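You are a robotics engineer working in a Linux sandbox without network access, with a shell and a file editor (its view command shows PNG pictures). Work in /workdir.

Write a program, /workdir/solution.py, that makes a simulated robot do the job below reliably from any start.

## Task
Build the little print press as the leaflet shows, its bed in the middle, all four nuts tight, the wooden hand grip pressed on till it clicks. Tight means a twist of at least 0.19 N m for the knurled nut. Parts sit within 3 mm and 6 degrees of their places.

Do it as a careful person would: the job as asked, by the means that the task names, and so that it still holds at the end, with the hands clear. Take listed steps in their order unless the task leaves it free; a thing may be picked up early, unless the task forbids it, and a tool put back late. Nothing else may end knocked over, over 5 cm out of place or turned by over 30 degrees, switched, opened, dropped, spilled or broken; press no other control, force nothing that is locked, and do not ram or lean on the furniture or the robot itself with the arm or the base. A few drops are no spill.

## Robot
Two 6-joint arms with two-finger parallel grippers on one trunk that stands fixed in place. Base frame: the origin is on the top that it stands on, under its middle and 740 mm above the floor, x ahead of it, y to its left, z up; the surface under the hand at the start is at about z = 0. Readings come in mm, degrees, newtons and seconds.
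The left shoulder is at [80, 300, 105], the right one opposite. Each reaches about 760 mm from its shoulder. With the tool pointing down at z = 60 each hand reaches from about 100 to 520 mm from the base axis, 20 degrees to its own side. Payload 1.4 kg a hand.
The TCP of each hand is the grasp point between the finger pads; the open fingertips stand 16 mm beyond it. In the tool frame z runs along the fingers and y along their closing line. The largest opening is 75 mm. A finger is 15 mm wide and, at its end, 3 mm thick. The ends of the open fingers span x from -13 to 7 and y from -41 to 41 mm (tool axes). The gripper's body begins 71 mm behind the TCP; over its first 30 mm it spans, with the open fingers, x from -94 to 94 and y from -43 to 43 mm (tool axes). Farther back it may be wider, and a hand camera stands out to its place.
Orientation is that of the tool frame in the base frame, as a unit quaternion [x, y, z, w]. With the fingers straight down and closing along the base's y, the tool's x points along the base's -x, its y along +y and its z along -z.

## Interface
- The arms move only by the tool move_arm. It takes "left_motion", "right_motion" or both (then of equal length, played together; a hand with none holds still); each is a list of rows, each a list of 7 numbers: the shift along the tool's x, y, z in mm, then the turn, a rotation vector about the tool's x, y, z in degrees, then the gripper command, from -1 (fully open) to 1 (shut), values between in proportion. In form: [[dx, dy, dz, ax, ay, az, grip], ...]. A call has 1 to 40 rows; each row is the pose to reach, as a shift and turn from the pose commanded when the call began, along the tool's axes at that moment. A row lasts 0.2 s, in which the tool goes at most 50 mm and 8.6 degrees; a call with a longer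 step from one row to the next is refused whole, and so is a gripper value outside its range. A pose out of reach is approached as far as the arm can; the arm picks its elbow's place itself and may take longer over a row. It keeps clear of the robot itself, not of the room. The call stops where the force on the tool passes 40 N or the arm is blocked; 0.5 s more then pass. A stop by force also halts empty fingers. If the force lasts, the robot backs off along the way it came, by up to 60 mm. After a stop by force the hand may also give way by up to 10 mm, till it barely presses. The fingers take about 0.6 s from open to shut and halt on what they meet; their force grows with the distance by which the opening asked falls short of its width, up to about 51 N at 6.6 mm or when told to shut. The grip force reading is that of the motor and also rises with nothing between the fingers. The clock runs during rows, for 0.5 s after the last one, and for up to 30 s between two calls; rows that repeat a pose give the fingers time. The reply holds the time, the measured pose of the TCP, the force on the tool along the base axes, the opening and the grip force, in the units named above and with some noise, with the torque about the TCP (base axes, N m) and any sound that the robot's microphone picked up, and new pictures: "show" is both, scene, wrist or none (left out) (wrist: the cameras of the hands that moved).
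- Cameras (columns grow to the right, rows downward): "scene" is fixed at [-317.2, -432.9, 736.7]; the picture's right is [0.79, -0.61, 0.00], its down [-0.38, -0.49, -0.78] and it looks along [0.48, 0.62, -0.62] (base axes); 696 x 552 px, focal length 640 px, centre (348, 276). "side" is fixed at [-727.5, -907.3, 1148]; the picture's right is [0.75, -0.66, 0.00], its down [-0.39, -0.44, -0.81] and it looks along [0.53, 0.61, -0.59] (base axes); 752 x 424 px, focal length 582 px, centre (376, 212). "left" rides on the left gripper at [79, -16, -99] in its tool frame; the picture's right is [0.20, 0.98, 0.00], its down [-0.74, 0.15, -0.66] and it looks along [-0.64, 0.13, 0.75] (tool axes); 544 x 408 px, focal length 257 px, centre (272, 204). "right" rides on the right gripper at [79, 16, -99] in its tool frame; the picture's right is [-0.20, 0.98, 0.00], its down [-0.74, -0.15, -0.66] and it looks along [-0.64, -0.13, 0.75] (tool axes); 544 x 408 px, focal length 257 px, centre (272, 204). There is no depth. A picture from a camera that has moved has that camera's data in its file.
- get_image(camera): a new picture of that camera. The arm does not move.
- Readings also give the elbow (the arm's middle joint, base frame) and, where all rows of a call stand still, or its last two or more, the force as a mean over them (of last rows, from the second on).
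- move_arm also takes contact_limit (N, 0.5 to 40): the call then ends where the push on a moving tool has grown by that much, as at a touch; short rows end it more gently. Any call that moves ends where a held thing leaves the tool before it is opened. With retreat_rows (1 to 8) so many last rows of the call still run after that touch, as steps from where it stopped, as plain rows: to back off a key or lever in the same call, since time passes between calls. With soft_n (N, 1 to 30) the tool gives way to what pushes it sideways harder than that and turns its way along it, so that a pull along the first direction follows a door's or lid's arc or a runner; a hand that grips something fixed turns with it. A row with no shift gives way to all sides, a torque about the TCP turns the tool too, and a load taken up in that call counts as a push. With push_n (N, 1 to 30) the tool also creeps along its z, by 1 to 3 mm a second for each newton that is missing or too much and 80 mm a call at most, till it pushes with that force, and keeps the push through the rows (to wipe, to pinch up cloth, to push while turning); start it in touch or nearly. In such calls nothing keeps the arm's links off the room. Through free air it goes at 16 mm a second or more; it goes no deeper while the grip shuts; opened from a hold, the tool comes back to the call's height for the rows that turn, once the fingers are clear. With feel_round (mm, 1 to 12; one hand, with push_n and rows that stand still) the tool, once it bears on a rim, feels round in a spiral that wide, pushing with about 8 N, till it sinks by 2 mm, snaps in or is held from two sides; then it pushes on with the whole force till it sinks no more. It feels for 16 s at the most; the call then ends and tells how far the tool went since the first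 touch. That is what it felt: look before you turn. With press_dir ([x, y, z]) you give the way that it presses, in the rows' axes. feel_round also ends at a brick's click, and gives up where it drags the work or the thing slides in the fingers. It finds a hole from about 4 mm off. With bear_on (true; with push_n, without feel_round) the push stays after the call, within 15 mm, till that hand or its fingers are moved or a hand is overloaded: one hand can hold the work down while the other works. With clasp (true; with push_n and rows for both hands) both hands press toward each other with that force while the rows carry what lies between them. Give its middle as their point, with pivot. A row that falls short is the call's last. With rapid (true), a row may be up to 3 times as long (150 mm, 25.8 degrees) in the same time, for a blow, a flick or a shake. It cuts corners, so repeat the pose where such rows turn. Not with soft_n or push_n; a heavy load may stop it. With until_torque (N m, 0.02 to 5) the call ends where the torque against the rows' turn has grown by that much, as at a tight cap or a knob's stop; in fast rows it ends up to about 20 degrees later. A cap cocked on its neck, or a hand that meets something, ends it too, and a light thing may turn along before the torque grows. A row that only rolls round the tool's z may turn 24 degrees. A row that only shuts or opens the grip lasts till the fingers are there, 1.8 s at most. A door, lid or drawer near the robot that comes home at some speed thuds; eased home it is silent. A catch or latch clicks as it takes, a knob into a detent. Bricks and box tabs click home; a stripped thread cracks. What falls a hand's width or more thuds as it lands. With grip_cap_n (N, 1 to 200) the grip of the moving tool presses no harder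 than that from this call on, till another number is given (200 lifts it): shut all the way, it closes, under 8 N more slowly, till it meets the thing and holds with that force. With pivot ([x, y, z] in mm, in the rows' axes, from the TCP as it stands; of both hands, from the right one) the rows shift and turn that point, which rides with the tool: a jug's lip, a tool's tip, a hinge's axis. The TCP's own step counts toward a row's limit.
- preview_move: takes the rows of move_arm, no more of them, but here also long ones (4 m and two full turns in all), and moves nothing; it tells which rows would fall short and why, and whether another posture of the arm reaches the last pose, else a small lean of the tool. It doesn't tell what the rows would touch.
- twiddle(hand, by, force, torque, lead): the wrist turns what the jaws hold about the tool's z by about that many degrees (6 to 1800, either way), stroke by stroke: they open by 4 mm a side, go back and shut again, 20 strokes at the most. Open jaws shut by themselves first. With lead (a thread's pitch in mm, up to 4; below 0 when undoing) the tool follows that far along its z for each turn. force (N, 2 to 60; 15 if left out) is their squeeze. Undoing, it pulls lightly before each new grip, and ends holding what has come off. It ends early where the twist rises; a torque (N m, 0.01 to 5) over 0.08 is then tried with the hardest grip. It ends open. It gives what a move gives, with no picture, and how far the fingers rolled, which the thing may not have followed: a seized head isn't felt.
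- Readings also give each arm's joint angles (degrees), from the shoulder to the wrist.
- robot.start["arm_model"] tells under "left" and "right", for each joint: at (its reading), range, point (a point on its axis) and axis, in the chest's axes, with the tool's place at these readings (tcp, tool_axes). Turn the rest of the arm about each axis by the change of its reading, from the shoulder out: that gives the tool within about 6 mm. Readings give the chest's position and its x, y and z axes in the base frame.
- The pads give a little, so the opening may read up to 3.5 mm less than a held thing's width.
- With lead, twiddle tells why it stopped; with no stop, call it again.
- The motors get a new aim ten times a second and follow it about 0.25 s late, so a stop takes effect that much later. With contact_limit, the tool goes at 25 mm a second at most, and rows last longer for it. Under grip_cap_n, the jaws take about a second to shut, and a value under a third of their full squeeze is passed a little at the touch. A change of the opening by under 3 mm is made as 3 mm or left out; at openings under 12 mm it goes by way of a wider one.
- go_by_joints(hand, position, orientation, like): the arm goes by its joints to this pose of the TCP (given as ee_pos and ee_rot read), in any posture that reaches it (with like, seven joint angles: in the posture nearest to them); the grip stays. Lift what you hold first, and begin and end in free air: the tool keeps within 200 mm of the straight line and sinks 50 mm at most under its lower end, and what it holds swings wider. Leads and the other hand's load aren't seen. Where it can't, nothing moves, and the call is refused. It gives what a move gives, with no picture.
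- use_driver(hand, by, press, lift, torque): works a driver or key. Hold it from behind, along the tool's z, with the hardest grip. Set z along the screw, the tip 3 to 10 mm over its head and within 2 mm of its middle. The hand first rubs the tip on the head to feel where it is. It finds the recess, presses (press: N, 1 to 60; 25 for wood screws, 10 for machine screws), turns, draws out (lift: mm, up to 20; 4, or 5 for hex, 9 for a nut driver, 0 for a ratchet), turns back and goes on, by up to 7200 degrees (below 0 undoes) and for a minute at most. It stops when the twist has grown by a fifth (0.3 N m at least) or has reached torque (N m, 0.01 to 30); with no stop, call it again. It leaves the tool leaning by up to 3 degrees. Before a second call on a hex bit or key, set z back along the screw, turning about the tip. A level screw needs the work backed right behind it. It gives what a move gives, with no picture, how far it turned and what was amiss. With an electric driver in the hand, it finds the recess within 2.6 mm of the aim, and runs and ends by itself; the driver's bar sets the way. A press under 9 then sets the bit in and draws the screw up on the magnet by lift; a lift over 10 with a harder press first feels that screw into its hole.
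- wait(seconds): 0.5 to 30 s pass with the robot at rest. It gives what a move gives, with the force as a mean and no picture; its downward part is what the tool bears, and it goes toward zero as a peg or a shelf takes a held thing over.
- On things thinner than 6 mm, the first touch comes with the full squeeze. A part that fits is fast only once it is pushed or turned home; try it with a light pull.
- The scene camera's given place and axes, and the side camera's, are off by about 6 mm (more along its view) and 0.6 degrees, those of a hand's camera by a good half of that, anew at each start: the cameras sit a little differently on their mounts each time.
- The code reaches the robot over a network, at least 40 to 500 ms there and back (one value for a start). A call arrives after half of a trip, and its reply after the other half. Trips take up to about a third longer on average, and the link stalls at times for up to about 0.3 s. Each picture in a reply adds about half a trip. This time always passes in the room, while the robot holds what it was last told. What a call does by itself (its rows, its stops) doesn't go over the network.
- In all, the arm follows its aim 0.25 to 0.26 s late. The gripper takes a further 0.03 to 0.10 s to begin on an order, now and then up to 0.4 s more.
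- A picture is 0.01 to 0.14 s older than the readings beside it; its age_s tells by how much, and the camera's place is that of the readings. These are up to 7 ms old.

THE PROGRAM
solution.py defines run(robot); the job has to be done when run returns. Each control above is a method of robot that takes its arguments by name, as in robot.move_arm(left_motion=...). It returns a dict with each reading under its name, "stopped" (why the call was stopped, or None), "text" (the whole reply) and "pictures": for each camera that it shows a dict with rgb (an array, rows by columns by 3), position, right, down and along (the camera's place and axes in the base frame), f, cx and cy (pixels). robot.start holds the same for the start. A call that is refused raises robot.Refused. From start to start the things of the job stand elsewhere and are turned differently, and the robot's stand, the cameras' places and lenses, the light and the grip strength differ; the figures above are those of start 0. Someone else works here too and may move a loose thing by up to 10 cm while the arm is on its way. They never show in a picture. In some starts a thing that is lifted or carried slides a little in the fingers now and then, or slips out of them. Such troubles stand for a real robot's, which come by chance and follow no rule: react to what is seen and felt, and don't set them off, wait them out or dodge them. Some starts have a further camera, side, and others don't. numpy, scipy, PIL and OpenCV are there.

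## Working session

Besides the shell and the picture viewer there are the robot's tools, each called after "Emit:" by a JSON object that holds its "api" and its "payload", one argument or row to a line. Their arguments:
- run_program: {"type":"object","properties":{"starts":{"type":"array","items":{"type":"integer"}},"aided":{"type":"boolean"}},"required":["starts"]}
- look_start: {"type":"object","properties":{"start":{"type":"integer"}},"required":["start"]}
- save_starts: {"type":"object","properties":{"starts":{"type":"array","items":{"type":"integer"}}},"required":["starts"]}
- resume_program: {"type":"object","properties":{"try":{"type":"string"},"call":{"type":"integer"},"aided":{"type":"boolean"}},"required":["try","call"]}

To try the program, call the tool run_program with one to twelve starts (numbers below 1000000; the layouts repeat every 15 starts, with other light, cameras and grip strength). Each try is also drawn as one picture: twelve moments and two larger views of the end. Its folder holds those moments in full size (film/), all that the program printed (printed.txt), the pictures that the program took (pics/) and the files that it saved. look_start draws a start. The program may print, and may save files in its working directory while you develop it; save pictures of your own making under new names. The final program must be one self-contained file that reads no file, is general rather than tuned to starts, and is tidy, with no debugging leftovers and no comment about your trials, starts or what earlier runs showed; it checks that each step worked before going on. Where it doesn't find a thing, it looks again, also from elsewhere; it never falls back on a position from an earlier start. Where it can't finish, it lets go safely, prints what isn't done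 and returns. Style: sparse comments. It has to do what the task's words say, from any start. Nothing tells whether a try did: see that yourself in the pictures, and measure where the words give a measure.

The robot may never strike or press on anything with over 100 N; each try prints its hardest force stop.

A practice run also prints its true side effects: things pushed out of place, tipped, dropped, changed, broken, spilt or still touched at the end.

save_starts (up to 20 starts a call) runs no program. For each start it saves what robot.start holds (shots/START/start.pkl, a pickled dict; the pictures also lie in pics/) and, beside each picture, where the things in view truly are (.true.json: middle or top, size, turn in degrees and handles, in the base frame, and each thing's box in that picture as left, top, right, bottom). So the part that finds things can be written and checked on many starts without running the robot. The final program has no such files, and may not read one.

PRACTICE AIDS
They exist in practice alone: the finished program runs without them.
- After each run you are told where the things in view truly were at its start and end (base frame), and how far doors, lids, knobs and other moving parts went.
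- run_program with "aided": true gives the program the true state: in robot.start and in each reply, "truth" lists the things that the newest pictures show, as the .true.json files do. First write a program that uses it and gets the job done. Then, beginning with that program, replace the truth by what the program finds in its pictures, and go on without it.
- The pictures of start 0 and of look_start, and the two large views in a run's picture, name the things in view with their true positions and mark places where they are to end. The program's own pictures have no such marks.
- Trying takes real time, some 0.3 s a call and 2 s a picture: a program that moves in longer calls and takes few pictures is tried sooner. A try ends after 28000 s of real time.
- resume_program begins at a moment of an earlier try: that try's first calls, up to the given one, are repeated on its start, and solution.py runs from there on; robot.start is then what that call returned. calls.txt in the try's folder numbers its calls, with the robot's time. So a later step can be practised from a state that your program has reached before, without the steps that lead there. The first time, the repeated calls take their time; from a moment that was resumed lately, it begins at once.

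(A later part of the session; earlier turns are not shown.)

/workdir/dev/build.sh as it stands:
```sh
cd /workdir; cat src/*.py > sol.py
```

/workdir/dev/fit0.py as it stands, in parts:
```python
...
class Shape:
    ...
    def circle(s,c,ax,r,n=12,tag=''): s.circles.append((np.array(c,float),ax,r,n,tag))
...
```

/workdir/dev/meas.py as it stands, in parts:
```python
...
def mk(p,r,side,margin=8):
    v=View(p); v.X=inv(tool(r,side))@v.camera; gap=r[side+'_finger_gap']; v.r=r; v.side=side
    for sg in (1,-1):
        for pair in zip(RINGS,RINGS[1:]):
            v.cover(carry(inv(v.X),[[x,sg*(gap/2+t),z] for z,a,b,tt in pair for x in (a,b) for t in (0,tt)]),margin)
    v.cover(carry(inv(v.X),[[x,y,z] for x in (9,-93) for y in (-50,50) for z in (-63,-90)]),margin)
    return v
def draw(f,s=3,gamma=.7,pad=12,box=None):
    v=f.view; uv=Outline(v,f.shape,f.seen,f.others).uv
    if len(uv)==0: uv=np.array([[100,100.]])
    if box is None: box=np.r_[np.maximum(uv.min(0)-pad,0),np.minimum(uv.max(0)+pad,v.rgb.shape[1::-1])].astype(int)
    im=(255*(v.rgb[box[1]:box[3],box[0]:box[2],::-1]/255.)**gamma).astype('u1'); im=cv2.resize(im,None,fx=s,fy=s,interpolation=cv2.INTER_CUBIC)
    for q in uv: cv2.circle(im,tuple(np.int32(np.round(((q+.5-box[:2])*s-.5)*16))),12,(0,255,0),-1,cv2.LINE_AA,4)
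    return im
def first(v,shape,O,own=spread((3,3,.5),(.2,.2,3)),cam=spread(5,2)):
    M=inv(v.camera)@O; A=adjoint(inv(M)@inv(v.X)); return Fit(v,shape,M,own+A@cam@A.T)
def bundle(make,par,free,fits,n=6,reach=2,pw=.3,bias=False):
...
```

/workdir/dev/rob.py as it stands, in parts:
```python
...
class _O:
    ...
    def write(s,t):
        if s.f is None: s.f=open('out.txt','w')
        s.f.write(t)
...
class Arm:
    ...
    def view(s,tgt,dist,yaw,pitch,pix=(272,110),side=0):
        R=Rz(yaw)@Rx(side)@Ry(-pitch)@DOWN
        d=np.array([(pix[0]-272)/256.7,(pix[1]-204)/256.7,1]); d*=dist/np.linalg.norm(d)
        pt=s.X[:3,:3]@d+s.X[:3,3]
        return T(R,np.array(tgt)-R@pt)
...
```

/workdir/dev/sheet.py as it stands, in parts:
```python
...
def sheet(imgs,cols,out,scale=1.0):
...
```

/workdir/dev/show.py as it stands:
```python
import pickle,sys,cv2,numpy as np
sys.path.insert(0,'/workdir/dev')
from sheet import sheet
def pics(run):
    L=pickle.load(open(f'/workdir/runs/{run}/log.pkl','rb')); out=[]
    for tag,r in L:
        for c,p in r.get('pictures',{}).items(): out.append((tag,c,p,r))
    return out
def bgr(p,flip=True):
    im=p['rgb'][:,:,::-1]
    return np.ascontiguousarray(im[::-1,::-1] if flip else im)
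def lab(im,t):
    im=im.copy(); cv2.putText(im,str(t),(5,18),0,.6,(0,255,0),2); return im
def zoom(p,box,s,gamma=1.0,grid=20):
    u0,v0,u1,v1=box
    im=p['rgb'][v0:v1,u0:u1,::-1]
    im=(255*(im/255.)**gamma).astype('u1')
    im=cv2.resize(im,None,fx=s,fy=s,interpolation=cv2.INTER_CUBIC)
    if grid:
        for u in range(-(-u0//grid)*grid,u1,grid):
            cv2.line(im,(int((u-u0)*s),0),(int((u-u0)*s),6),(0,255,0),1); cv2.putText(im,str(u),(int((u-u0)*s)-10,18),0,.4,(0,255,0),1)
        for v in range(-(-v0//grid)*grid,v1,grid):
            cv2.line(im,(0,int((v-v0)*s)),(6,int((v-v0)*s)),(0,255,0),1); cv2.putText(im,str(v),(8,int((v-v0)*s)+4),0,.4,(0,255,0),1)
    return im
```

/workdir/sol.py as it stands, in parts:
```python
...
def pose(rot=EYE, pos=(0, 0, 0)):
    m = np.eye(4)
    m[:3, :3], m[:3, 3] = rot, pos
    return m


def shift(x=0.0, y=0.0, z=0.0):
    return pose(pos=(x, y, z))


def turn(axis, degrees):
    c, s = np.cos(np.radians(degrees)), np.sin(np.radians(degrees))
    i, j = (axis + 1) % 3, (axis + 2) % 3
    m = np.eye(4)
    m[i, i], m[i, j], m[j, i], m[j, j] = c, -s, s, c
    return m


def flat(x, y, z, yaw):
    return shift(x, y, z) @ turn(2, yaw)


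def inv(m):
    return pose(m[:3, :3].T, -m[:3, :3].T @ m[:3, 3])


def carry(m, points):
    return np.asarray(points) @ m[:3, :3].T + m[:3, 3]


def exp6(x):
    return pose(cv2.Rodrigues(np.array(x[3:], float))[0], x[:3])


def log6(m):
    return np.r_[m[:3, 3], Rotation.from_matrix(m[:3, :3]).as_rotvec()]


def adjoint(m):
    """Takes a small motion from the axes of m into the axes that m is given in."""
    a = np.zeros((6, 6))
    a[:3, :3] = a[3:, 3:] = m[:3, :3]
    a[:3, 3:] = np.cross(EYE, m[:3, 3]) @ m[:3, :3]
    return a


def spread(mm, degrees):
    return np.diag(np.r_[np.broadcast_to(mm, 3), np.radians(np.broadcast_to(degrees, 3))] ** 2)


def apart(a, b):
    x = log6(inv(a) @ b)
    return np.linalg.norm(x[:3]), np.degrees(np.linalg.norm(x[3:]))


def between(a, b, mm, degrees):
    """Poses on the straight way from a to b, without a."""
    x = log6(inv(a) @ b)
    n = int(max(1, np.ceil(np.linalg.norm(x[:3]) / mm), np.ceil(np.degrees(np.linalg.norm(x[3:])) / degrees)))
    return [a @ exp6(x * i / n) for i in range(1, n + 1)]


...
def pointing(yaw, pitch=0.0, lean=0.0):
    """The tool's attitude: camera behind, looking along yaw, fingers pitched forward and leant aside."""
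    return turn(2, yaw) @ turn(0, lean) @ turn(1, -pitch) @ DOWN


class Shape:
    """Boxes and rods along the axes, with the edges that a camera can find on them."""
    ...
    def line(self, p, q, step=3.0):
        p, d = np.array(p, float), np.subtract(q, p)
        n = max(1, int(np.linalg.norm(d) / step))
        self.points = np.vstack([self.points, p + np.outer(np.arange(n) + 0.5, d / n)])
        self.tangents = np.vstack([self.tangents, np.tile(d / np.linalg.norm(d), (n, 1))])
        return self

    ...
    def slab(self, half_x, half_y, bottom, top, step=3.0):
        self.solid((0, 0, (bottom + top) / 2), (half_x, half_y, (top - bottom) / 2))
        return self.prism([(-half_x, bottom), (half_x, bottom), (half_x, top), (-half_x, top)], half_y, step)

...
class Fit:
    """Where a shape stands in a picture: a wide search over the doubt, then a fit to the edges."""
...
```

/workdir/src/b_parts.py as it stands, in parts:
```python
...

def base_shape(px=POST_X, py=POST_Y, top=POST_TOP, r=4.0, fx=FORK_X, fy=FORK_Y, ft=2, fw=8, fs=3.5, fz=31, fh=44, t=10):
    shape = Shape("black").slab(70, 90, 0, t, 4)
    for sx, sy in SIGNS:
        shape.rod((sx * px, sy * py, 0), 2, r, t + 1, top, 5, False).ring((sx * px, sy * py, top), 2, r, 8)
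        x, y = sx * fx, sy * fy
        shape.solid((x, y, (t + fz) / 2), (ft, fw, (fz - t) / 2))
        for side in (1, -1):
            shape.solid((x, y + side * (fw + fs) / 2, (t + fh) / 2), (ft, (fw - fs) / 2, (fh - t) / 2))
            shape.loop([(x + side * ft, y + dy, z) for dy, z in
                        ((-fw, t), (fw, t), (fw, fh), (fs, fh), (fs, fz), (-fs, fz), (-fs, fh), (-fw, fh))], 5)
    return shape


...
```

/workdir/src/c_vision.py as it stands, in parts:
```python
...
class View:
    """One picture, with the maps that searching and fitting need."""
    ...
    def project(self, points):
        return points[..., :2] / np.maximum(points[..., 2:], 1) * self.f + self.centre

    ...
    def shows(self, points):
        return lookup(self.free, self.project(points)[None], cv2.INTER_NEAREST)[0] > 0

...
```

```bash
cd /workdir/dev; cat > m6.py <<'E'
from meas import *
Xs={'left':pose(Rotation.from_euler('xyz',(-41.05,0,78.32),degrees=True).as_matrix(),(79,-16.4,-99.2)),'right':pose(Rotation.from_euler('xyz',(-41.05,0,101.68),degrees=True).as_matrix(),(79,16.4,-99.2))}
items=[]
for s in range(55):
    st=pickle.load(open(f'/workdir/shots/{s}/start.pkl','rb'))
    for side in Xs:
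        v=View(st['pictures'][side]); items.append((side,v)); v.tint=None
ZI=[15,9,2,-7,-17,-27]; ZO=[15,-5,-11,-21,-31]
def fingers(gap=75,**k):
    sh=Shape()
    for y in (1,-1):
        I=[(k[f'i{i}'],y*gap/2,z) for i,z in enumerate(ZI)]; O=[(7.5,y*(gap/2+k[f'o{i}']),z) for i,z in enumerate(ZO)]
        for L in (I,O):
            for p,q in zip(L,L[1:]): sh.line(p,q,2.03)
        sh.line((k['t'],y*(gap/2+.5),16),(k['t'],y*(gap/2+2.5),16),.9)
    return sh
par={'t':-8.5}
for i,z in enumerate(ZI): par[f'i{i}']=np.interp(-z,[-15.5,-11,-5,1,9,17,27],[-7,-11,-15.5,-19.7,-24.5,-29.5,-35.5])
for i,z in enumerate(ZO): par[f'o{i}']=np.interp(-z,[-15.5,5,13,22,31],[2.7,6.2,8,11.3,15])
p=dict(par)
for rnd in range(2):
    Fs=[Fit(v,fingers(**p),inv(Xs[sd]),adjoint(Xs[sd])@spread((2,2,4),.35)@adjoint(Xs[sd]).T) for sd,v in items]
    print(np.percentile([f.quality for f in Fs],[0,10,50,90]))
    p=bundle(fingers,p,list(p),Fs,n=5,reach=2,pw=.02)
for side in Xs:
    D=np.array([log6(inv(Xs[side])@inv(f.seen)) for f,(sd,v) in zip(Fs,items) if sd==side]); D[:,3:]=np.degrees(D[:,3:])
    print(side,'mean',D.mean(0),'sd',D.std(0))
f=Fs[0]; print('post sd',np.sqrt(np.diag(np.linalg.inv(f.info+f.prior)))*[1,1,1,57,57,57])
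for t,c,pc,r in pics('005_start13'):
    if t=='gap':
        X=Xs['left']; f=Fit(View(pc),fingers(r['left_finger_gap'],**p),inv(X),adjoint(X)@spread((2,2,4),.35)@adjoint(X).T)
        print(r['left_finger_gap'],f.quality,log6(f.seen@X)*0+log6(X@f.seen)*[1,1,1,57,57,57])
sheet([draw(Fs[i],2,box=(60,130,500,300)) for i in (6,7)],1,'/workdir/v/a.png')
E
rm ../v/a.png; time python m6.py
```

```text
[0.76 0.8  0.85 0.89]
t=-8.53(0.10) i0=-7.14(0.11) i1=-12.64(0.10) i2=-18.56(0.08) i3=-24.59(0.08) i4=-31.42(0.08) i5=-38.38(0.09) o0=2.27(0.02) o1=5.73(0.02) o2=6.74(0.03) o3=10.75(0.04) o4=14.86(0.04) bias 0.00 rms 0.211
[0.82 0.88 0.92 0.95]
t=-8.30(0.10) i0=-6.97(0.10) i1=-12.47(0.10) i2=-18.41(0.08) i3=-24.44(0.07) i4=-31.32(0.08) i5=-38.47(0.09) o0=2.31(0.02) o1=5.77(0.02) o2=6.79(0.03) o3=10.81(0.04) o4=14.93(0.04) bias 0.00 rms 0.204
left mean [-0.92 -0.55  1.37  0.47  0.41 -0.32] sd [1.72 2.13 4.06 0.17 0.21 0.2 ]
right mean [ 0.71 -0.46  2.23  0.51 -0.32  0.33] sd [1.56 2.02 3.48 0.23 0.17 0.19]
post sd [0.08 0.1  0.14 0.11 0.12 0.21]
75.0 0.85155237 [ 2.9  -3.84 -1.77 -0.13 -0.13  0.46]
56.0 0.7891287 [ 3.14 -3.97 -2.22 -0.28 -0.19  0.29]
38.0 0.76995397 [ 3.25 -4.17 -2.19 -0.28 -0.29 -0.5 ]
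19.0 0.77564144 [ 4.2  -4.31 -3.49 -0.18 -0.42 -0.7 ]
0.0 0.52209777 [-4.75  0.85 -0.57  0.35 -0.21 -0.48]
real	0m32.722s
user	0m56.350s
sys	0m2.059s
```

View /workdir/v/a.png

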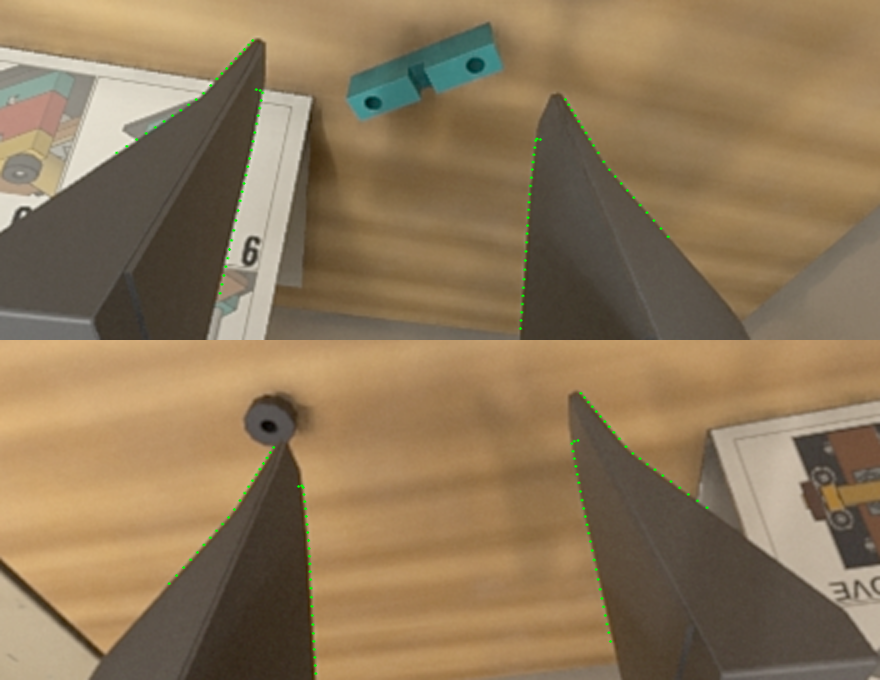

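```bash
cd /workdir/dev; python - <<'E'
s=open('m6.py').read()
a=s.index("ZI=["); b=s.index("p=dict(par)")
s=s[:a]+'''ZI=[16,2,-7,-27]; ZO=[16,-7,-31]
def fingers(gap=75,**k):
    sh=Shape()
    for y in (1,-1):
        I=[(k['f0'],y*(gap/2+k['g']),16)]+[(k[f'i{i}'],y*(gap/2+k['g']+k['tilt']*(16-z)/40),z) for i,z in enumerate(ZI)]
        O=[(k['f0'],y*(gap/2+k['g']),16)]+[(k['f0']+k['f1']*(16-z)/47,y*(gap/2+k[f'o{i}']),z) for i,z in enumerate(ZO)]
        for L in (I,O):
            for p,q in zip(L,L[1:]): sh.line(p,q,1.43)
    return sh
par=dict(f0=7.5,f1=0.,g=0.,tilt=0.,i0=-6.5,i1=-18.4,i2=-24.4,i3=-38.4,o0=2.3,o1=6.,o2=14.9)
'''+s[b:]
s=s.replace("bundle(fingers,p,list(p)","bundle(fingers,p,[k for k in p if k not in sys.argv[1:]]")
open('m6.py','w').write(s)
E
python m6.py g tilt f1 & python m6.py f1 > /tmp/o2; wait; cat /tmp/o2
```

```text
[0.78 0.84 0.88 0.91]
f0=7.05(0.24) i0=-4.84(0.24) i1=-17.31(0.24) i2=-23.26(0.24) i3=-37.19(0.24) o0=2.48(0.01) o1=6.28(0.01) o2=14.97(0.03) bias 0.00 rms 0.267
[0.81 0.86 0.89 0.92]
f0=6.66(0.24) i0=-4.82(0.24) i1=-17.39(0.24) i2=-23.34(0.24) i3=-37.52(0.24) o0=2.60(0.01) o1=6.43(0.01) o2=15.19(0.03) bias 0.00 rms 0.257
left mean [-0.89 -0.43  0.22  0.12  0.38 -0.25] sd [1.87 2.16 4.06 0.18 0.17 0.19]
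right mean [ 0.5  -0.22  1.05  0.2  -0.22  0.24] sd [1.65 2.04 3.5  0.26 0.17 0.19]
post sd [0.06 0.06 0.09 0.1  0.11 0.15]
75.0 0.795532 [ 2.78 -3.82 -0.49 -0.05 -0.13  0.47]
56.0 0.77939916 [ 2.79 -3.94 -0.74 -0.19 -0.31  0.25]
38.0 0.8059084 [ 2.83 -4.03 -0.91 -0.16 -0.26 -0.32]
19.0 0.71667016 [ 3.16 -4.05 -1.39  0.05 -0.47 -0.57]
0.0 0.49367997 [-6.37  0.99  1.21  0.67 -0.72 -0.42]
[0.78 0.84 0.88 0.91]
f0=5.99(0.25) g=-3.68(0.05) tilt=2.09(0.02) i0=-3.89(0.25) i1=-19.05(0.25) i2=-26.56(0.25) i3=-43.97(0.26) o0=-0.81(0.06) o1=3.20(0.06) o2=13.14(0.07) bias 0.00 rms 0.146
[0.52 0.77 0.99 1.  ]
f0=6.03(0.25) g=-3.84(0.05) tilt=2.09(0.02) i0=-3.87(0.25) i1=-19.04(0.25) i2=-26.57(0.26) i3=-44.01(0.27) o0=-0.97(0.06) o1=3.01(0.06) o2=12.90(0.07) bias 0.00 rms 0.156
left mean [ 0.2  -2.69 11.64 -0.16 -0.18  0.09] sd [1.65 2.13 4.72 0.43 0.29 0.23]
right mean [-0.69 -2.53 13.69 -0.02  0.33 -0.11] sd [1.78 1.95 2.96 0.31 0.21 0.22]
post sd [0.04 0.05 0.07 0.07 0.08 0.1 ]
75.0 0.49801907 [ 4.86 -1.69 -3.75  0.03  0.53  0.14]
56.0 0.9054342 [ 12.14  -5.45 -16.1   -0.06  -0.36   0.28]
38.0 0.6504978 [ 3.5  -7.47 -1.53  0.21  0.82  0.02]
19.0 0.560491 [  9.14  -7.65 -10.82  -0.24   0.69   0.05]
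0.0 0.3125114 [ 5.79 -2.17 -4.34 -0.32  0.39  0.34]
```

```bash
cd /workdir/dev; sed -i 's/for rnd in range(2)/for rnd in range(3)/' m6.py; python m6.py g f1 & python m6.py g f0 > /tmp/o2; wait; cat /tmp/o2
```

```text
[0.78 0.84 0.88 0.91]
f0=3.62(0.24) tilt=2.14(0.02) i0=-7.17(0.24) i1=-22.58(0.24) i2=-30.15(0.24) i3=-47.42(0.25) o0=3.30(0.01) o1=7.25(0.02) o2=16.82(0.03) bias 0.00 rms 0.195
[0.89 0.95 0.99 0.99]
f0=3.16(0.24) tilt=2.43(0.02) i0=-7.44(0.24) i1=-23.28(0.24) i2=-31.07(0.25) i3=-48.93(0.26) o0=3.50(0.01) o1=7.47(0.02) o2=17.16(0.03) bias 0.00 rms 0.187
[0.9  0.94 0.98 0.99]
f0=2.59(0.24) tilt=2.84(0.02) i0=-7.62(0.24) i1=-24.07(0.24) i2=-32.21(0.25) i3=-50.94(0.26) o0=3.87(0.02) o1=7.89(0.02) o2=17.76(0.03) bias 0.00 rms 0.169
left mean [ 0.63 -0.24  1.39 -0.58 -0.48  0.28] sd [1.77 2.3  4.15 0.17 0.19 0.21]
right mean [-0.96 -0.08  2.25 -0.53  0.62 -0.29] sd [1.63 2.21 3.58 0.22 0.21 0.21]
post sd [0.05 0.06 0.08 0.08 0.09 0.1 ]
75.0 0.84208506 [ 5.16 -3.77 -0.57 -0.04  0.46  0.01]
56.0 0.89919883 [ 4.61 -3.78  0.2  -0.01  0.63 -0.16]
38.0 0.86780393 [ 3.74 -3.47  1.76  0.18  0.81  0.04]
19.0 0.8162224 [ 1.58 -2.97  4.77  0.33  0.69  0.53]
0.0 0.35497662 [-4.13 -1.92  7.66  0.06 -0.34 -0.03]
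[0.78 0.84 0.88 0.91]
f1=-4.09(0.06) tilt=3.15(0.02) i0=-3.37(0.03) i1=-20.58(0.05) i2=-29.18(0.06) i3=-49.04(0.11) o0=3.29(0.01) o1=8.85(0.03) o2=20.96(0.06) bias 0.00 rms 0.153
[0.9  0.95 0.98 0.99]
f1=-4.08(0.06) tilt=3.35(0.02) i0=-3.26(0.04) i1=-20.77(0.05) i2=-29.54(0.06) i3=-49.81(0.12) o0=3.41(0.01) o1=8.99(0.03) o2=21.14(0.06) bias 0.00 rms 0.142
[0.91 0.95 0.98 0.99]
f1=-4.08(0.06) tilt=3.36(0.02) i0=-3.25(0.04) i1=-20.78(0.05) i2=-29.56(0.07) i3=-49.85(0.12) o0=3.42(0.01) o1=9.00(0.03) o2=21.15(0.06) bias 0.00 rms 0.142
left mean [-0.38 -2.04 -1.17  0.03  0.23  0.54] sd [2.   2.54 4.16 0.23 0.17 0.22]
right mean [ 0.04 -1.87 -0.32  0.09 -0.09 -0.55] sd [1.79 2.43 3.58 0.26 0.19 0.21]
post sd [0.04 0.05 0.08 0.08 0.09 0.1 ]
75.0 0.85992 [ 1.1  -3.58 -0.48  0.41 -0.19  0.19]
56.0 0.8985376 [ 0.49 -3.54  0.26  0.53  0.49  0.12]
38.0 0.84871125 [-0.61 -3.29  2.07  0.81  1.26  0.19]
19.0 0.73314714 [-3.05 -3.03  4.29  0.94  0.97 -0.32]
0.0 0.35219803 [-8.33 -1.58  6.18  0.34  0.23  0.68]
```

```bash
cd /workdir
cat > src/d_body.py <<'E'


# ---------------------------------------------------------------- the arms' build

LINKS = ((20, 0, 0), (0, 0, 264), (245, 0, 60), (74, 0, 0), (0, 0, 0), (166.3, 0, -44))
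JOINT_AXES = (2, 1, 1, 1, 2, 0)
LOW, HIGH = np.array([-140, -88, -88, -88, -88, -118]), np.array([140, 118, 85, 88, 88, 118])


def frames(foot, q):
    """The frame of each joint, and last that of the tool."""
    m, out = shift(*foot), []
    for axis, angle, link in zip(JOINT_AXES, q, LINKS):
        m = m @ turn(axis, angle)
        out.append(m)
        m = m @ shift(*link)
    return out + [m @ turn(1, 90)]


def joints(foot, tool):
    """The joint angles for a tool pose, and how many degrees they keep from their limits."""
    wrist = tool[:3] @ (-44, 0, -166.3, 1) - foot
    swing = np.degrees(np.arctan2(wrist[1], wrist[0]))
    r = (turn(2, -swing) @ tool @ turn(1, -90))[:3, :3]
    pitch = np.arctan2(-r[2, 0], r[0, 0])
    out, up = np.hypot(*wrist[:2]) - 20 - 74 * np.cos(pitch), wrist[2] + 74 * np.sin(pitch)
    fore = np.hypot(245, 60)
    cos = (out ** 2 + up ** 2 - 264 ** 2 - fore ** 2) / (2 * 264 * fore)
    bend = np.arccos(np.clip(cos, -1, 1))
    shoulder = np.arctan2(out, up) - np.arctan2(fore * np.sin(bend), 264 + fore * np.cos(bend))
    elbow = bend - np.arctan2(245, 60)
    q = np.r_[swing, np.degrees([shoulder, elbow, pitch - shoulder - elbow, np.arcsin(np.clip(r[1, 0], -1, 1)),
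                                 np.arctan2(-r[1, 2], r[1, 1])])]
    return q, min((q - LOW).min(), (HIGH - q).min(), np.degrees(bend) - 22)


def jacobian(chain):
    """The tool's motion in its own axes for a degree of each joint."""
    back = inv(chain[-1])
    return np.radians(np.transpose([adjoint(back @ m)[:, 3 + axis] for m, axis in zip(chain, JOINT_AXES)]))
E
sh dev/build.sh; cat > solution.py <<'E'
import sys; sys.path[:0]=['/workdir','/workdir/dev']
import pickle
from sol import *
def tool(r,side): return pose(Rotation.from_quat(r[side+'_ee_rot']).as_matrix(),r[side+'_ee_pos'])
def run(robot):
    side='right'; foot=np.array([60,-300,105.]); L=[]
    S={'sent':tool(robot.start,side)}
    def send(P,tag):
        rows=[[float(v) for v in np.r_[x[:3],np.degrees(x[3:]),-1]] for x in (log6(inv(S['sent'])@p) for p in P)]
        r=robot.move_arm(right_motion=rows); S['sent']=P[-1]
        L.append((tag,P[-1],r)); return r
    G=shift(300,-150,170)@pointing(25,20)
    send(between(S['sent'],G,20,5)+[G,G],'go')
    q0,m=joints(foot,G); print(q0,m)
    sc=np.array([1,1,1,2.5,2.5,2.5])*.06
    q=q0.copy()
    for n,d in ((12,1),(20,-1),(16,1)):
        for i in range(n):
            q=q+d*sc; send([frames(foot,q)[-1]],'step')
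    for i in range(3): L.append(('wait',S['sent'],robot.wait(seconds=2)))
    rng=np.random.default_rng(1)
    for i in range(40):
        q=q0+sc*rng.normal(0,7,6); P=frames(foot,q)[-1]; send([P]*(1 if i<20 else 3),'rand')
    for i in range(4):
        for z in (20,10,5,3,1,-1,-10):
            P=shift(0,0,z)@G; send(between(S['sent'],P,10,5),'down')
    pickle.dump(L,open('log.pkl','wb'))
E
cd dev; python - <<'E'
from meas import *
L=pickle.load(open('/workdir/runs/004_start3/log.pkl','rb'))
for t,r in L[::5]:
    for side,sg in (('left',1),('right',-1)):
        if side+'_ee_pos' in r:
            q,m=joints(np.array([60,300*sg,105.]),tool(r,side)); j=np.delete(r[side+'_joint angles'],2)
            print(side,q-(j-[0,0,90,0,90,0])*[-sg,1,1,1,sg,-sg],round(m),apart(frames([60,300*sg,105.],q)[-1],tool(r,side)))
E
```

```text
left [ 0.   -0.09  0.12 -0.03  0.11  0.02] 21 (np.float64(0.0), np.float64(1.0425260517847548e-14))
right [-0.04 -0.13  0.12 -0.05  0.04  0.09] 6 (np.float64(1.3923737144427707e-13), np.float64(5.594395195132208e-16))
left [-0.01  0.02 -0.01 -0.   -0.    0.04] 24 (np.float64(0.0), np.float64(3.4210659242469042e-15))
right [-0.04 -0.13  0.12 -0.05  0.04  0.09] 6 (np.float64(1.3923737144427707e-13), np.float64(5.594395195132208e-16))
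left [-0.02 -0.12  0.06 -0.12  0.02 -0.02] 22 (np.float64(1.2393828926713304e-13), np.float64(4.534592336304578e-15))
right [-0.04 -0.13  0.12 -0.05  0.04  0.09] 6 (np.float64(1.3923737144427707e-13), np.float64(5.594395195132208e-16))
left [-0.02 -0.06  0.04 -0.06  0.02 -0.02] 22 (np.float64(1.7978977849793401e-13), np.float64(4.573256665980433e-15))
right [ 0.02 -0.01  0.01  0.04 -0.04  0.02] 13 (np.float64(1.8474111129762605e-13), np.float64(4.522961766201439e-15))
left [ 0.05 -0.04 -0.01 -0.02 -0.12  0.02] 22 (np.float64(7.791709393054201e-14), np.float64(3.301913926411707e-15))
right [ 0.01 -0.07 -0.04  0.07  0.06  0.07] 13 (np.float64(8.038873388460929e-14), np.float64(1.4840949515265117e-14))
```

Emit:
{"api": "run_program", "payload": {
  "starts": [1]
}}

```text
start 1: the program ran to its end; ended at 127 s after 120 calls; force stops 0; side effects: none; picture: runs/010_start1/film.png
truly, at the start (base frame, mm): press base middle [199.0, -79.0, 55.0], turned -83.0 degrees; short bearing block middle [357.0, -84.0, 11.0], turned 68.0 degrees; short bearing block middle [280.0, 62.0, 11.0], turned -63.0 degrees; tall bearing block middle [-32.0, 271.0, 19.0], turned -145.0 degrees; tall bearing block middle [390.0, 223.0, 19.0], turned -30.0 degrees; yoke middle [161.0, 64.0, 10.0], turned -41.0 degrees; yoke middle [241.0, 437.0, 10.0], turned -58.0 degrees; plain steel roller middle [175.0, -265.0, 22.0], turned 90.0 degrees; brass drive roller middle [235.0, -275.0, 22.0], turned 90.0 degrees; white guide roller middle [274.0, -252.0, 11.0], turned -171.0 degrees; white guide roller middle [315.0, -249.0, 11.0], turned 167.0 degrees; press bed middle [315.0, 268.0, 17.0], turned -3.0 degrees; lino block middle [342.0, 134.0, 4.0], turned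 63.0 degrees; knurled nut middle [367.0, -532.0, 8.0], turned -56.0 degrees; knurled nut middle [36.0, -423.0, 8.0], turned -10.0 degrees; knurled nut middle [433.0, -429.0, 8.0], turned -107.0 degrees
truly, at the end (base frame, mm): press base middle [199.0, -79.0, 55.0], turned -83.0 degrees; short bearing block middle [357.0, -84.0, 11.0], turned 68.0 degrees; short bearing block middle [280.0, 62.0, 11.0], turned -63.0 degrees; tall bearing block middle [-32.0, 271.0, 19.0], turned -145.0 degrees; tall bearing block middle [390.0, 223.0, 19.0], turned -30.0 degrees; yoke middle [161.0, 64.0, 10.0], turned -41.0 degrees; yoke middle [241.0, 437.0, 10.0], turned -58.0 degrees; plain steel roller middle [175.0, -265.0, 22.0], turned 90.0 degrees; brass drive roller middle [235.0, -275.0, 22.0], turned 90.0 degrees; white guide roller middle [274.0, -252.0, 11.0], turned -171.0 degrees; white guide roller middle [315.0, -249.0, 11.0], turned 167.0 degrees; press bed middle [315.0, 268.0, 17.0], turned -3.0 degrees; lino block middle [342.0, 134.0, 4.0], turned 63.0 degrees; knurled nut middle [367.0, -532.0, 8.0], turned -56.0 degrees; knurled nut middle [36.0, -423.0, 8.0], turned -10.0 degrees; knurled nut middle [433.0, -429.0, 8.0], turned -107.0 degrees
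[32.4109499  -5.656985    9.55394262 66.25701752 -2.52845297  6.96854807] 21.742982476257083
```

```bash
cd /workdir/dev; python -c "import matplotlib" ; cat > plot.py <<'E'
import cv2,numpy as np
COL=[(200,60,30),(30,30,220),(30,160,30),(160,30,160),(0,150,200),(90,90,90)]
def plot(curves,w=420,h=260,title='',dots=True):
    im=np.full((h,w,3),255,np.uint8); X=np.concatenate([c[0] for c in curves]); Y=np.concatenate([c[1] for c in curves])
    x0,x1,y0,y1=X.min(),X.max()+1e-9,Y.min(),Y.max()+1e-9
    for k,(x,y) in enumerate(curves):
        p=np.int32(np.c_[45+(np.array(x)-x0)/(x1-x0)*(w-55),h-20-(np.array(y)-y0)/(y1-y0)*(h-40)])
        cv2.polylines(im,[p],False,COL[k%6],1,cv2.LINE_AA)
        if dots:
            for a in p: cv2.circle(im,tuple(a),2,COL[k%6],-1)
    for t,o in ((f'{y1:.3g}',(0,24)),(f'{y0:.3g}',(0,h-20)),(f'{x0:.3g}',(45,h-4)),(f'{x1:.3g}',(w-40,h-4)),(title,(60,12))): cv2.putText(im,t,o,0,.42,(0,0,0),1,cv2.LINE_AA)
    return im
E
cat > t3.py <<'E'
from meas import *
from plot import plot
L=pickle.load(open('/workdir/runs/010_start1/log.pkl','rb')); foot=np.array([60,-300,105.])
C=np.array([joints(foot,P)[0] for t,P,r in L]); A=np.array([joints(foot,tool(r,'right'))[0] for t,P,r in L]); tags=np.array([t for t,P,r in L])
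def tau(r):
    T=tool(r,'right'); J=jacobian(frames(foot,joints(foot,T)[0])); return np.degrees(J.T@np.r_[T[:3,:3].T@r['right_force']/1000,T[:3,:3].T@r['right_moment']])
U=np.array([tau(r) for t,P,r in L])
k=np.flatnonzero((tags=='step')|(tags=='wait')|(tags=='go')); out=[]
for j in range(6): out.append(plot([(k,C[k,j]-C[0,j]),(k,A[k,j]-C[0,j])],title=f'J{j+1} step'))
k=np.flatnonzero(tags=='rand')
for j in range(6): out.append(plot([(k,C[k,j]-C[0,j]),(k,A[k,j]-C[0,j])],title=f'J{j+1} rand'))
sheet(out,3,'/workdir/v/a.png')
for j in range(6):
    p=np.polyfit(C[:,j]-A[:,j],U[:,j],1); print(j,p,np.std(U[:,j]-np.polyval(p,C[:,j]-A[:,j])))
for t,P,r in L[-14:]: print(tool(r,'right')[:3,3]-P[:3,3],P[2,3],r['right_force'])
print(L[-1][2]['text'])
E
python t3.py
```

```text
0 [ 0.1  -0.01] 0.14871178606625185
1 [-0.09  0.  ] 0.17070156420975155
2 [-0.33 -0.02] 0.3466327759443593
3 [ 0.19 -0.01] 0.22580550279488956
4 [-0.06  0.  ] 0.08692400908259959
5 [-0.03  0.  ] 0.03230871061171592
[ 1.1 -1.2 -0.1] 190.00000000000003 [-0.7, -0.2, -0.5]
[ 0.4 -1.6  0.4] 180.0 [1.0, 0.6, 0.4]
[ 0.2 -1.2  0. ] 175.0 [1.3, 0.0, 0.7]
[ 0.  -1.7  0.2] 173.00000000000003 [1.7, 1.0, -0.3]
[-0.3 -1.7  0.1] 171.0 [1.2, 0.2, 0.9]
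[-0.5 -1.6  0.1] 169.00000000000003 [0.7, 0.2, 1.6]
[ 0.  -2.1 -0.2] 160.0 [1.2, 1.2, 0.2]
[ 1.1 -1.1  0.2] 190.00000000000003 [-0.4, -1.1, -0.8]
[-0.5 -1.5  0.4] 180.0 [1.0, 1.1, 0.3]
[-0.5 -1.6 -0.2] 175.0 [-0.2, 0.0, 0.5]
[-0.6 -1.4 -0.3] 173.00000000000003 [0.8, 1.4, 1.0]
[-0.5 -1.2 -0.1] 171.0 [0.6, 0.1, 0.2]
[-0.8 -1.6 -0.4] 169.00000000000003 [1.6, 1.0, 0.8]
[-0.3 -0.9 -0.1] 160.0 [0.3, 0.4, -0.1]
clock: 127.0
left_ee_pos: [397.9, 297.6, 135.9]
left_ee_rot: [-0.002, 1.0, -0.003, 0.001]
left_force: [-0.1, 0.1, 0.9]
left_moment: [0.0, -0.04, -0.01]
left_finger_gap: 75.1
left_grasp_force: 0.0
left_joint angles: [0.2, 25.0, 0.0, 71.5, 83.4, 89.7, 0.5]
left_elbow: [191.2, 299.1, 344.1]
right_ee_pos: [299.7, -150.9, 159.9]
right_ee_rot: [-0.215, 0.962, 0.032, 0.167]
right_force: [0.3, 0.4, -0.1]
right_moment: [0.0, 0.0, 0.02]
right_finger_gap: 75.1
right_grasp_force: 0.0
right_joint angles: [32.6, -5.7, 0.0, 101.9, 64.4, 93.0, 6.9]
right_elbow: [54.9, -303.1, 368.1]
right joints allow a turn about the tool's z of: [110.0, -130.0]
chest position: [-0.0, 0.0, 105.0]
chest axes: [[1.0, 0.0, 0.0], [0.0, 1.0, 0.0], [0.0, 0.0, 1.0]]Traceback (most recent call last):
  File "<string>", line 1, in <module>
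    import matplotlib
ModuleNotFoundError: No module named 'matplotlib'
```

View /workdir/v/a.png

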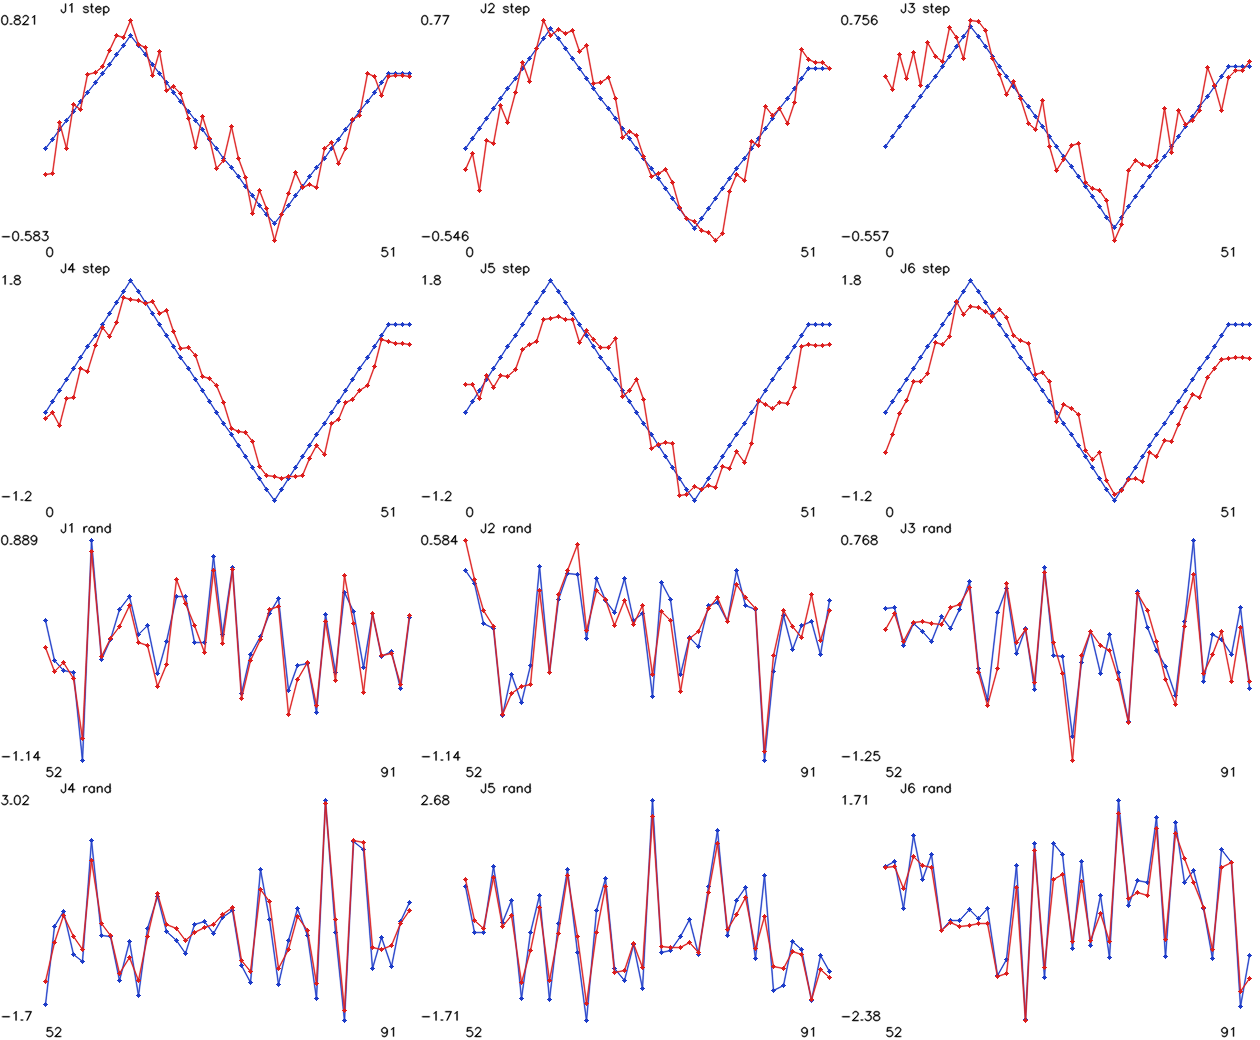

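```bash
cd /workdir
python - <<'E'
s=open('src/b_parts.py').read()
s=s.replace('fh=44, t=10):','fh=44, t=10, lx=70, ly=90, b=0):').replace('slab(70, 90, 0, t, 4)','slab(lx, ly, b, t, 4)')
open('src/b_parts.py','w').write(s)
E
sh dev/build.sh; cd dev; cat > m7.py <<'E'
from meas import *
P=pics('005_start13')+pics('006_start13')[:3]; O=flat(339,238,0,-178)
Fs=[first(mk(p,r,c),base_shape(t=12,fz=34,fh=47,top=109,fx=31.5),O) for t,c,p,r in P if t in('base','gap','above','mid','down')]
par=dict(px=52,py=28,top=109,r=4.,fx=31.5,fy=65,ft=2,fw=8,fs=3.6,fz=34,fh=47,t=12,lx=70,ly=90,b=0)
par=bundle(base_shape,par,[k for k in par if k not in('px','t')],Fs,n=8,bias=True)
par=bundle(base_shape,par,[k for k in par if k not in('px','t')],Fs,n=4)
pickle.dump([(f.seen,f.info,tool(f.view.r,'left')) for f in Fs],open('/tmp/f.pkl','wb'))
X=pose(Rotation.from_euler('xyz',(-41.05,0,78.32),degrees=True).as_matrix(),(79+2.8,-16.4-3.9,-99.2-.6))
foot=np.array([60,300,105.])
def tau(ch):
    pts=[(ch[1][:3,3]+ch[2][:3,3])/2,(ch[2][:3,3]+ch[3][:3,3])/2,ch[4][:3,3],carry(ch[6],(-35,0,-90))]; m=[1,1,.7,.8]; first=[1,2,3,5]
    return np.array([sum(mm*np.cross(p-ch[j][:3,3],(0,0,-.01))@ch[j][:3,JOINT_AXES[j]] for p,mm,f0 in zip(pts,m,first) if f0>=j) for j in range(6)])
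from scipy.optimize import least_squares
def res(x,sag,show=False):
    out=[]
    for f in Fs:
        q=joints(foot,tool(f.view.r,'left'))[0]; t=tau(frames(foot,q))
        T=frames(foot,q+x[:6]+sag*x[6:12]*t)[-1]; e=log6(inv(T)@O@exp6(np.r_[x[12:14],0,0,0,np.radians(x[14])])@inv(f.seen)@inv(X@exp6(np.r_[x[15:18],np.radians(x[18:21])])))
        out.append(np.r_[e[:3],np.degrees(e[3:])])
        if show: print(q,out[-1])
    return np.r_[(np.array(out)/[.5,.5,.5,.1,.1,.1]).ravel(),x[:6]/2,x[6:12]/[1,.3,.3,1,1,1],x[12:15]/.5,x[15:18]/.7,x[18:]/.35]
for sag in (0,1):
    s=least_squares(res,np.zeros(21),args=(sag,)); print(s.x,s.cost)
res(s.x,1,True)
E
python m7.py
```

```text
py=28.04(0.01) top=105.94(0.06) r=3.91(0.01) fx=31.23(0.01) fy=64.89(0.02) ft=2.22(0.01) fw=8.25(0.02) fs=3.58(0.04) fz=34.07(0.13) fh=46.67(0.08) lx=68.98(0.02) ly=89.22(0.03) b=0.67(0.07) bias -0.40 rms 0.368
py=28.03(0.01) top=105.42(0.05) r=3.91(0.01) fx=31.21(0.01) fy=64.87(0.02) ft=2.37(0.01) fw=8.21(0.02) fs=3.61(0.04) fz=33.75(0.12) fh=46.61(0.07) lx=69.21(0.02) ly=89.50(0.03) b=-0.60(0.05) bias -0.00 rms 0.257
[-0.31 -0.4   0.77 -1.77  0.01  1.52 -0.    0.   -0.    0.   -0.   -0.   -3.92  0.97 -0.18  2.61  4.67  3.82 -0.26  1.17 -1.06] 221.8817925701693
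[-0.3  -1.24  2.05 -1.64 -0.03  1.51 -0.    0.11 -0.24  1.05  1.11 -0.   -2.99  0.73 -0.2   2.55  4.19  4.35 -0.28  1.14 -1.03] 191.39921789384533
[-11.37   8.09  -0.61  77.32   0.92 -11.1 ] [-0.43  1.32 -0.58  0.11  0.11 -0.12]
[-16.03 -13.29  19.69  69.57   4.08 -15.41] [-0.45  0.27 -0.33  0.15  0.06 -0.04]
[-25.69 -34.83  33.36  68.4   10.1  -23.27] [-1.51 -0.52 -0.85 -0.01  0.31 -0.03]
[-12.46   2.41   5.97  78.65   4.57 -56.95] [ 0.39  0.77  0.33  0.21 -0.22  0.21]
[ -10.63    2.91    5.36   82.62    4.78 -100.42] [ 0.49  1.73  0.07  0.37 -0.11  0.22]
[-25.92  -4.12  11.81  79.36   9.2  -70.88] [ 1.07  0.15 -0.19  0.02 -0.03 -0.18]
[-12.57   2.08   6.17  77.77  -2.54  31.79] [-0.6  -0.29 -0.33  0.06  0.1   0.16]
[-14.27   3.31   4.8   80.61  -4.61  75.43] [-0.42  0.17 -0.08 -0.02  0.03 -0.03]
[  6.62   3.02   4.66  84.66 -19.42  96.94] [ 0.68 -0.18 -0.06 -0.16 -0.23  0.17]
[-10.46   0.64   7.36  83.56  -5.05 104.45] [-0.29 -0.08  0.74  0.07 -0.18 -0.17]
[-27.65  10.78  -3.27  82.43  -0.36 -27.3 ] [ 0.05  0.11  0.35 -0.11 -0.1  -0.13]
[-27.81  10.63  -3.13  82.29  -0.15 -27.81] [-0.05 -0.    0.47 -0.18  0.05 -0.12]
[-27.64  10.73  -3.23  82.39  -0.2  -27.75] [ 0.33 -0.55  0.44 -0.17 -0.04  0.05]
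[-27.64  10.73  -3.23  82.39  -0.2  -27.75] [ 0.35 -0.58  0.5  -0.19 -0.02  0.06]
[-27.58  10.68  -3.17  82.33  -0.3  -27.7 ] [ 0.31 -0.66  0.73 -0.35 -0.02  0.05]
[  9.36   3.06   5.68  81.24   0.16 -82.1 ] [ 0.15  0.24  0.17 -0.25 -0.12 -0.05]
[  9.74   4.38  23.6   62.09   0.09 -82.04] [-0.99  0.02 -0.55  0.26  0.2   0.1 ]
[  9.74   4.54  23.92  61.73  -0.13 -81.88] [-1.85  0.02 -0.51  0.28  0.34 -0.23]
```

```bash
cd /workdir/dev; sed -i 's/(79+2.8,-16.4-3.9,-99.2-.6)/(79-2.8,-16.4+3.9,-99.2+.6)/' m7.py; cat >> m7.py <<'E'
out=[]
for f in Fs:
    for sx,sy in SIGNS:
        c=carry(f.seen,[(52*sx,28*sy,106)])[0]; uv=f.view.project(c)
        if f.view.shows(c[None])[0] and 25<uv[0]<520 and 25<uv[1]<380:
            e=inv(f.seen)[:3,3]-(52*sx,28*sy,106); out.append((c[2],np.degrees(np.arctan2(e[2],np.hypot(*e[:2]))),f,uv))
out.sort(key=lambda o:o[0]); ims=[]
for d,el,f,uv in out[:12]:
    im=draw(f,8,.8,box=np.int32(np.r_[uv-18,uv+18])); cv2.putText(im,f'{d:.0f} {el:.0f}',(3,14),0,.5,(255,0,0),1); ims.append(im)
sheet(ims,4,'/workdir/v/a.png')
E
python m7.py
```

```text
py=28.04(0.01) top=105.94(0.06) r=3.91(0.01) fx=31.23(0.01) fy=64.89(0.02) ft=2.22(0.01) fw=8.25(0.02) fs=3.58(0.04) fz=34.07(0.13) fh=46.67(0.08) lx=68.98(0.02) ly=89.22(0.03) b=0.67(0.07) bias -0.40 rms 0.368
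py=28.03(0.01) top=105.42(0.05) r=3.91(0.01) fx=31.21(0.01) fy=64.87(0.02) ft=2.37(0.01) fw=8.21(0.02) fs=3.61(0.04) fz=33.75(0.12) fh=46.61(0.07) lx=69.21(0.02) ly=89.50(0.03) b=-0.60(0.05) bias -0.00 rms 0.257
[-0.34 -0.4   0.67 -1.68  0.02 -0.21  0.   -0.   -0.   -0.   -0.    0.   -4.03  1.01 -0.16 -0.2   0.31 -1.02 -0.25  0.07  0.2 ] 167.28726353673633
[-0.34 -1.23  1.79 -1.55 -0.02 -0.23  0.    0.11 -0.21  1.06  1.13 -0.   -3.12  0.77 -0.18 -0.26 -0.18 -0.48 -0.27  0.04  0.22] 136.00119164781495
[-11.37   8.09  -0.61  77.32   0.92 -11.1 ] [-0.33  1.28 -0.61  0.11  0.1  -0.12]
[-16.03 -13.29  19.69  69.57   4.08 -15.41] [-0.31  0.15 -0.35  0.14  0.05 -0.04]
[-25.69 -34.83  33.36  68.4   10.1  -23.27] [-1.34 -0.77 -0.84 -0.04  0.29 -0.03]
[-12.46   2.41   5.97  78.65   4.57 -56.95] [ 0.47  0.6   0.32  0.21 -0.22  0.22]
[ -10.63    2.91    5.36   82.62    4.78 -100.42] [ 0.58  1.44  0.06  0.35 -0.11  0.23]
[-25.92  -4.12  11.81  79.36   9.2  -70.88] [ 1.17 -0.07 -0.19  0.01 -0.03 -0.17]
[-12.57   2.08   6.17  77.77  -2.54  31.79] [-0.3  -0.31 -0.35  0.06  0.09  0.17]
[-14.27   3.31   4.8   80.61  -4.61  75.43] [ 0.    0.09 -0.11 -0.02  0.01 -0.02]
[  6.62   3.02   4.66  84.66 -19.42  96.94] [ 1.19 -0.3  -0.13 -0.16 -0.26  0.18]
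[-10.46   0.64   7.36  83.56  -5.05 104.45] [ 0.16 -0.24  0.72  0.08 -0.2  -0.16]
[-27.65  10.78  -3.27  82.43  -0.36 -27.3 ] [ 0.08  0.06  0.32 -0.11 -0.1  -0.13]
[-27.81  10.63  -3.13  82.29  -0.15 -27.81] [-0.02 -0.05  0.45 -0.18  0.05 -0.12]
[-27.64  10.73  -3.23  82.39  -0.2  -27.75] [ 0.38 -0.59  0.42 -0.17 -0.05  0.05]
[-27.64  10.73  -3.23  82.39  -0.2  -27.75] [ 0.4  -0.62  0.48 -0.19 -0.03  0.07]
[-27.58  10.68  -3.17  82.33  -0.3  -27.7 ] [ 0.36 -0.7   0.71 -0.35 -0.03  0.06]
[  9.36   3.06   5.68  81.24   0.16 -82.1 ] [ 0.26  0.02  0.15 -0.25 -0.13 -0.05]
[  9.74   4.38  23.6   62.09   0.09 -82.04] [-0.84 -0.07 -0.58  0.24  0.2   0.11]
[  9.74   4.54  23.92  61.73  -0.13 -81.88] [-1.71 -0.09 -0.55  0.25  0.35 -0.22]
```

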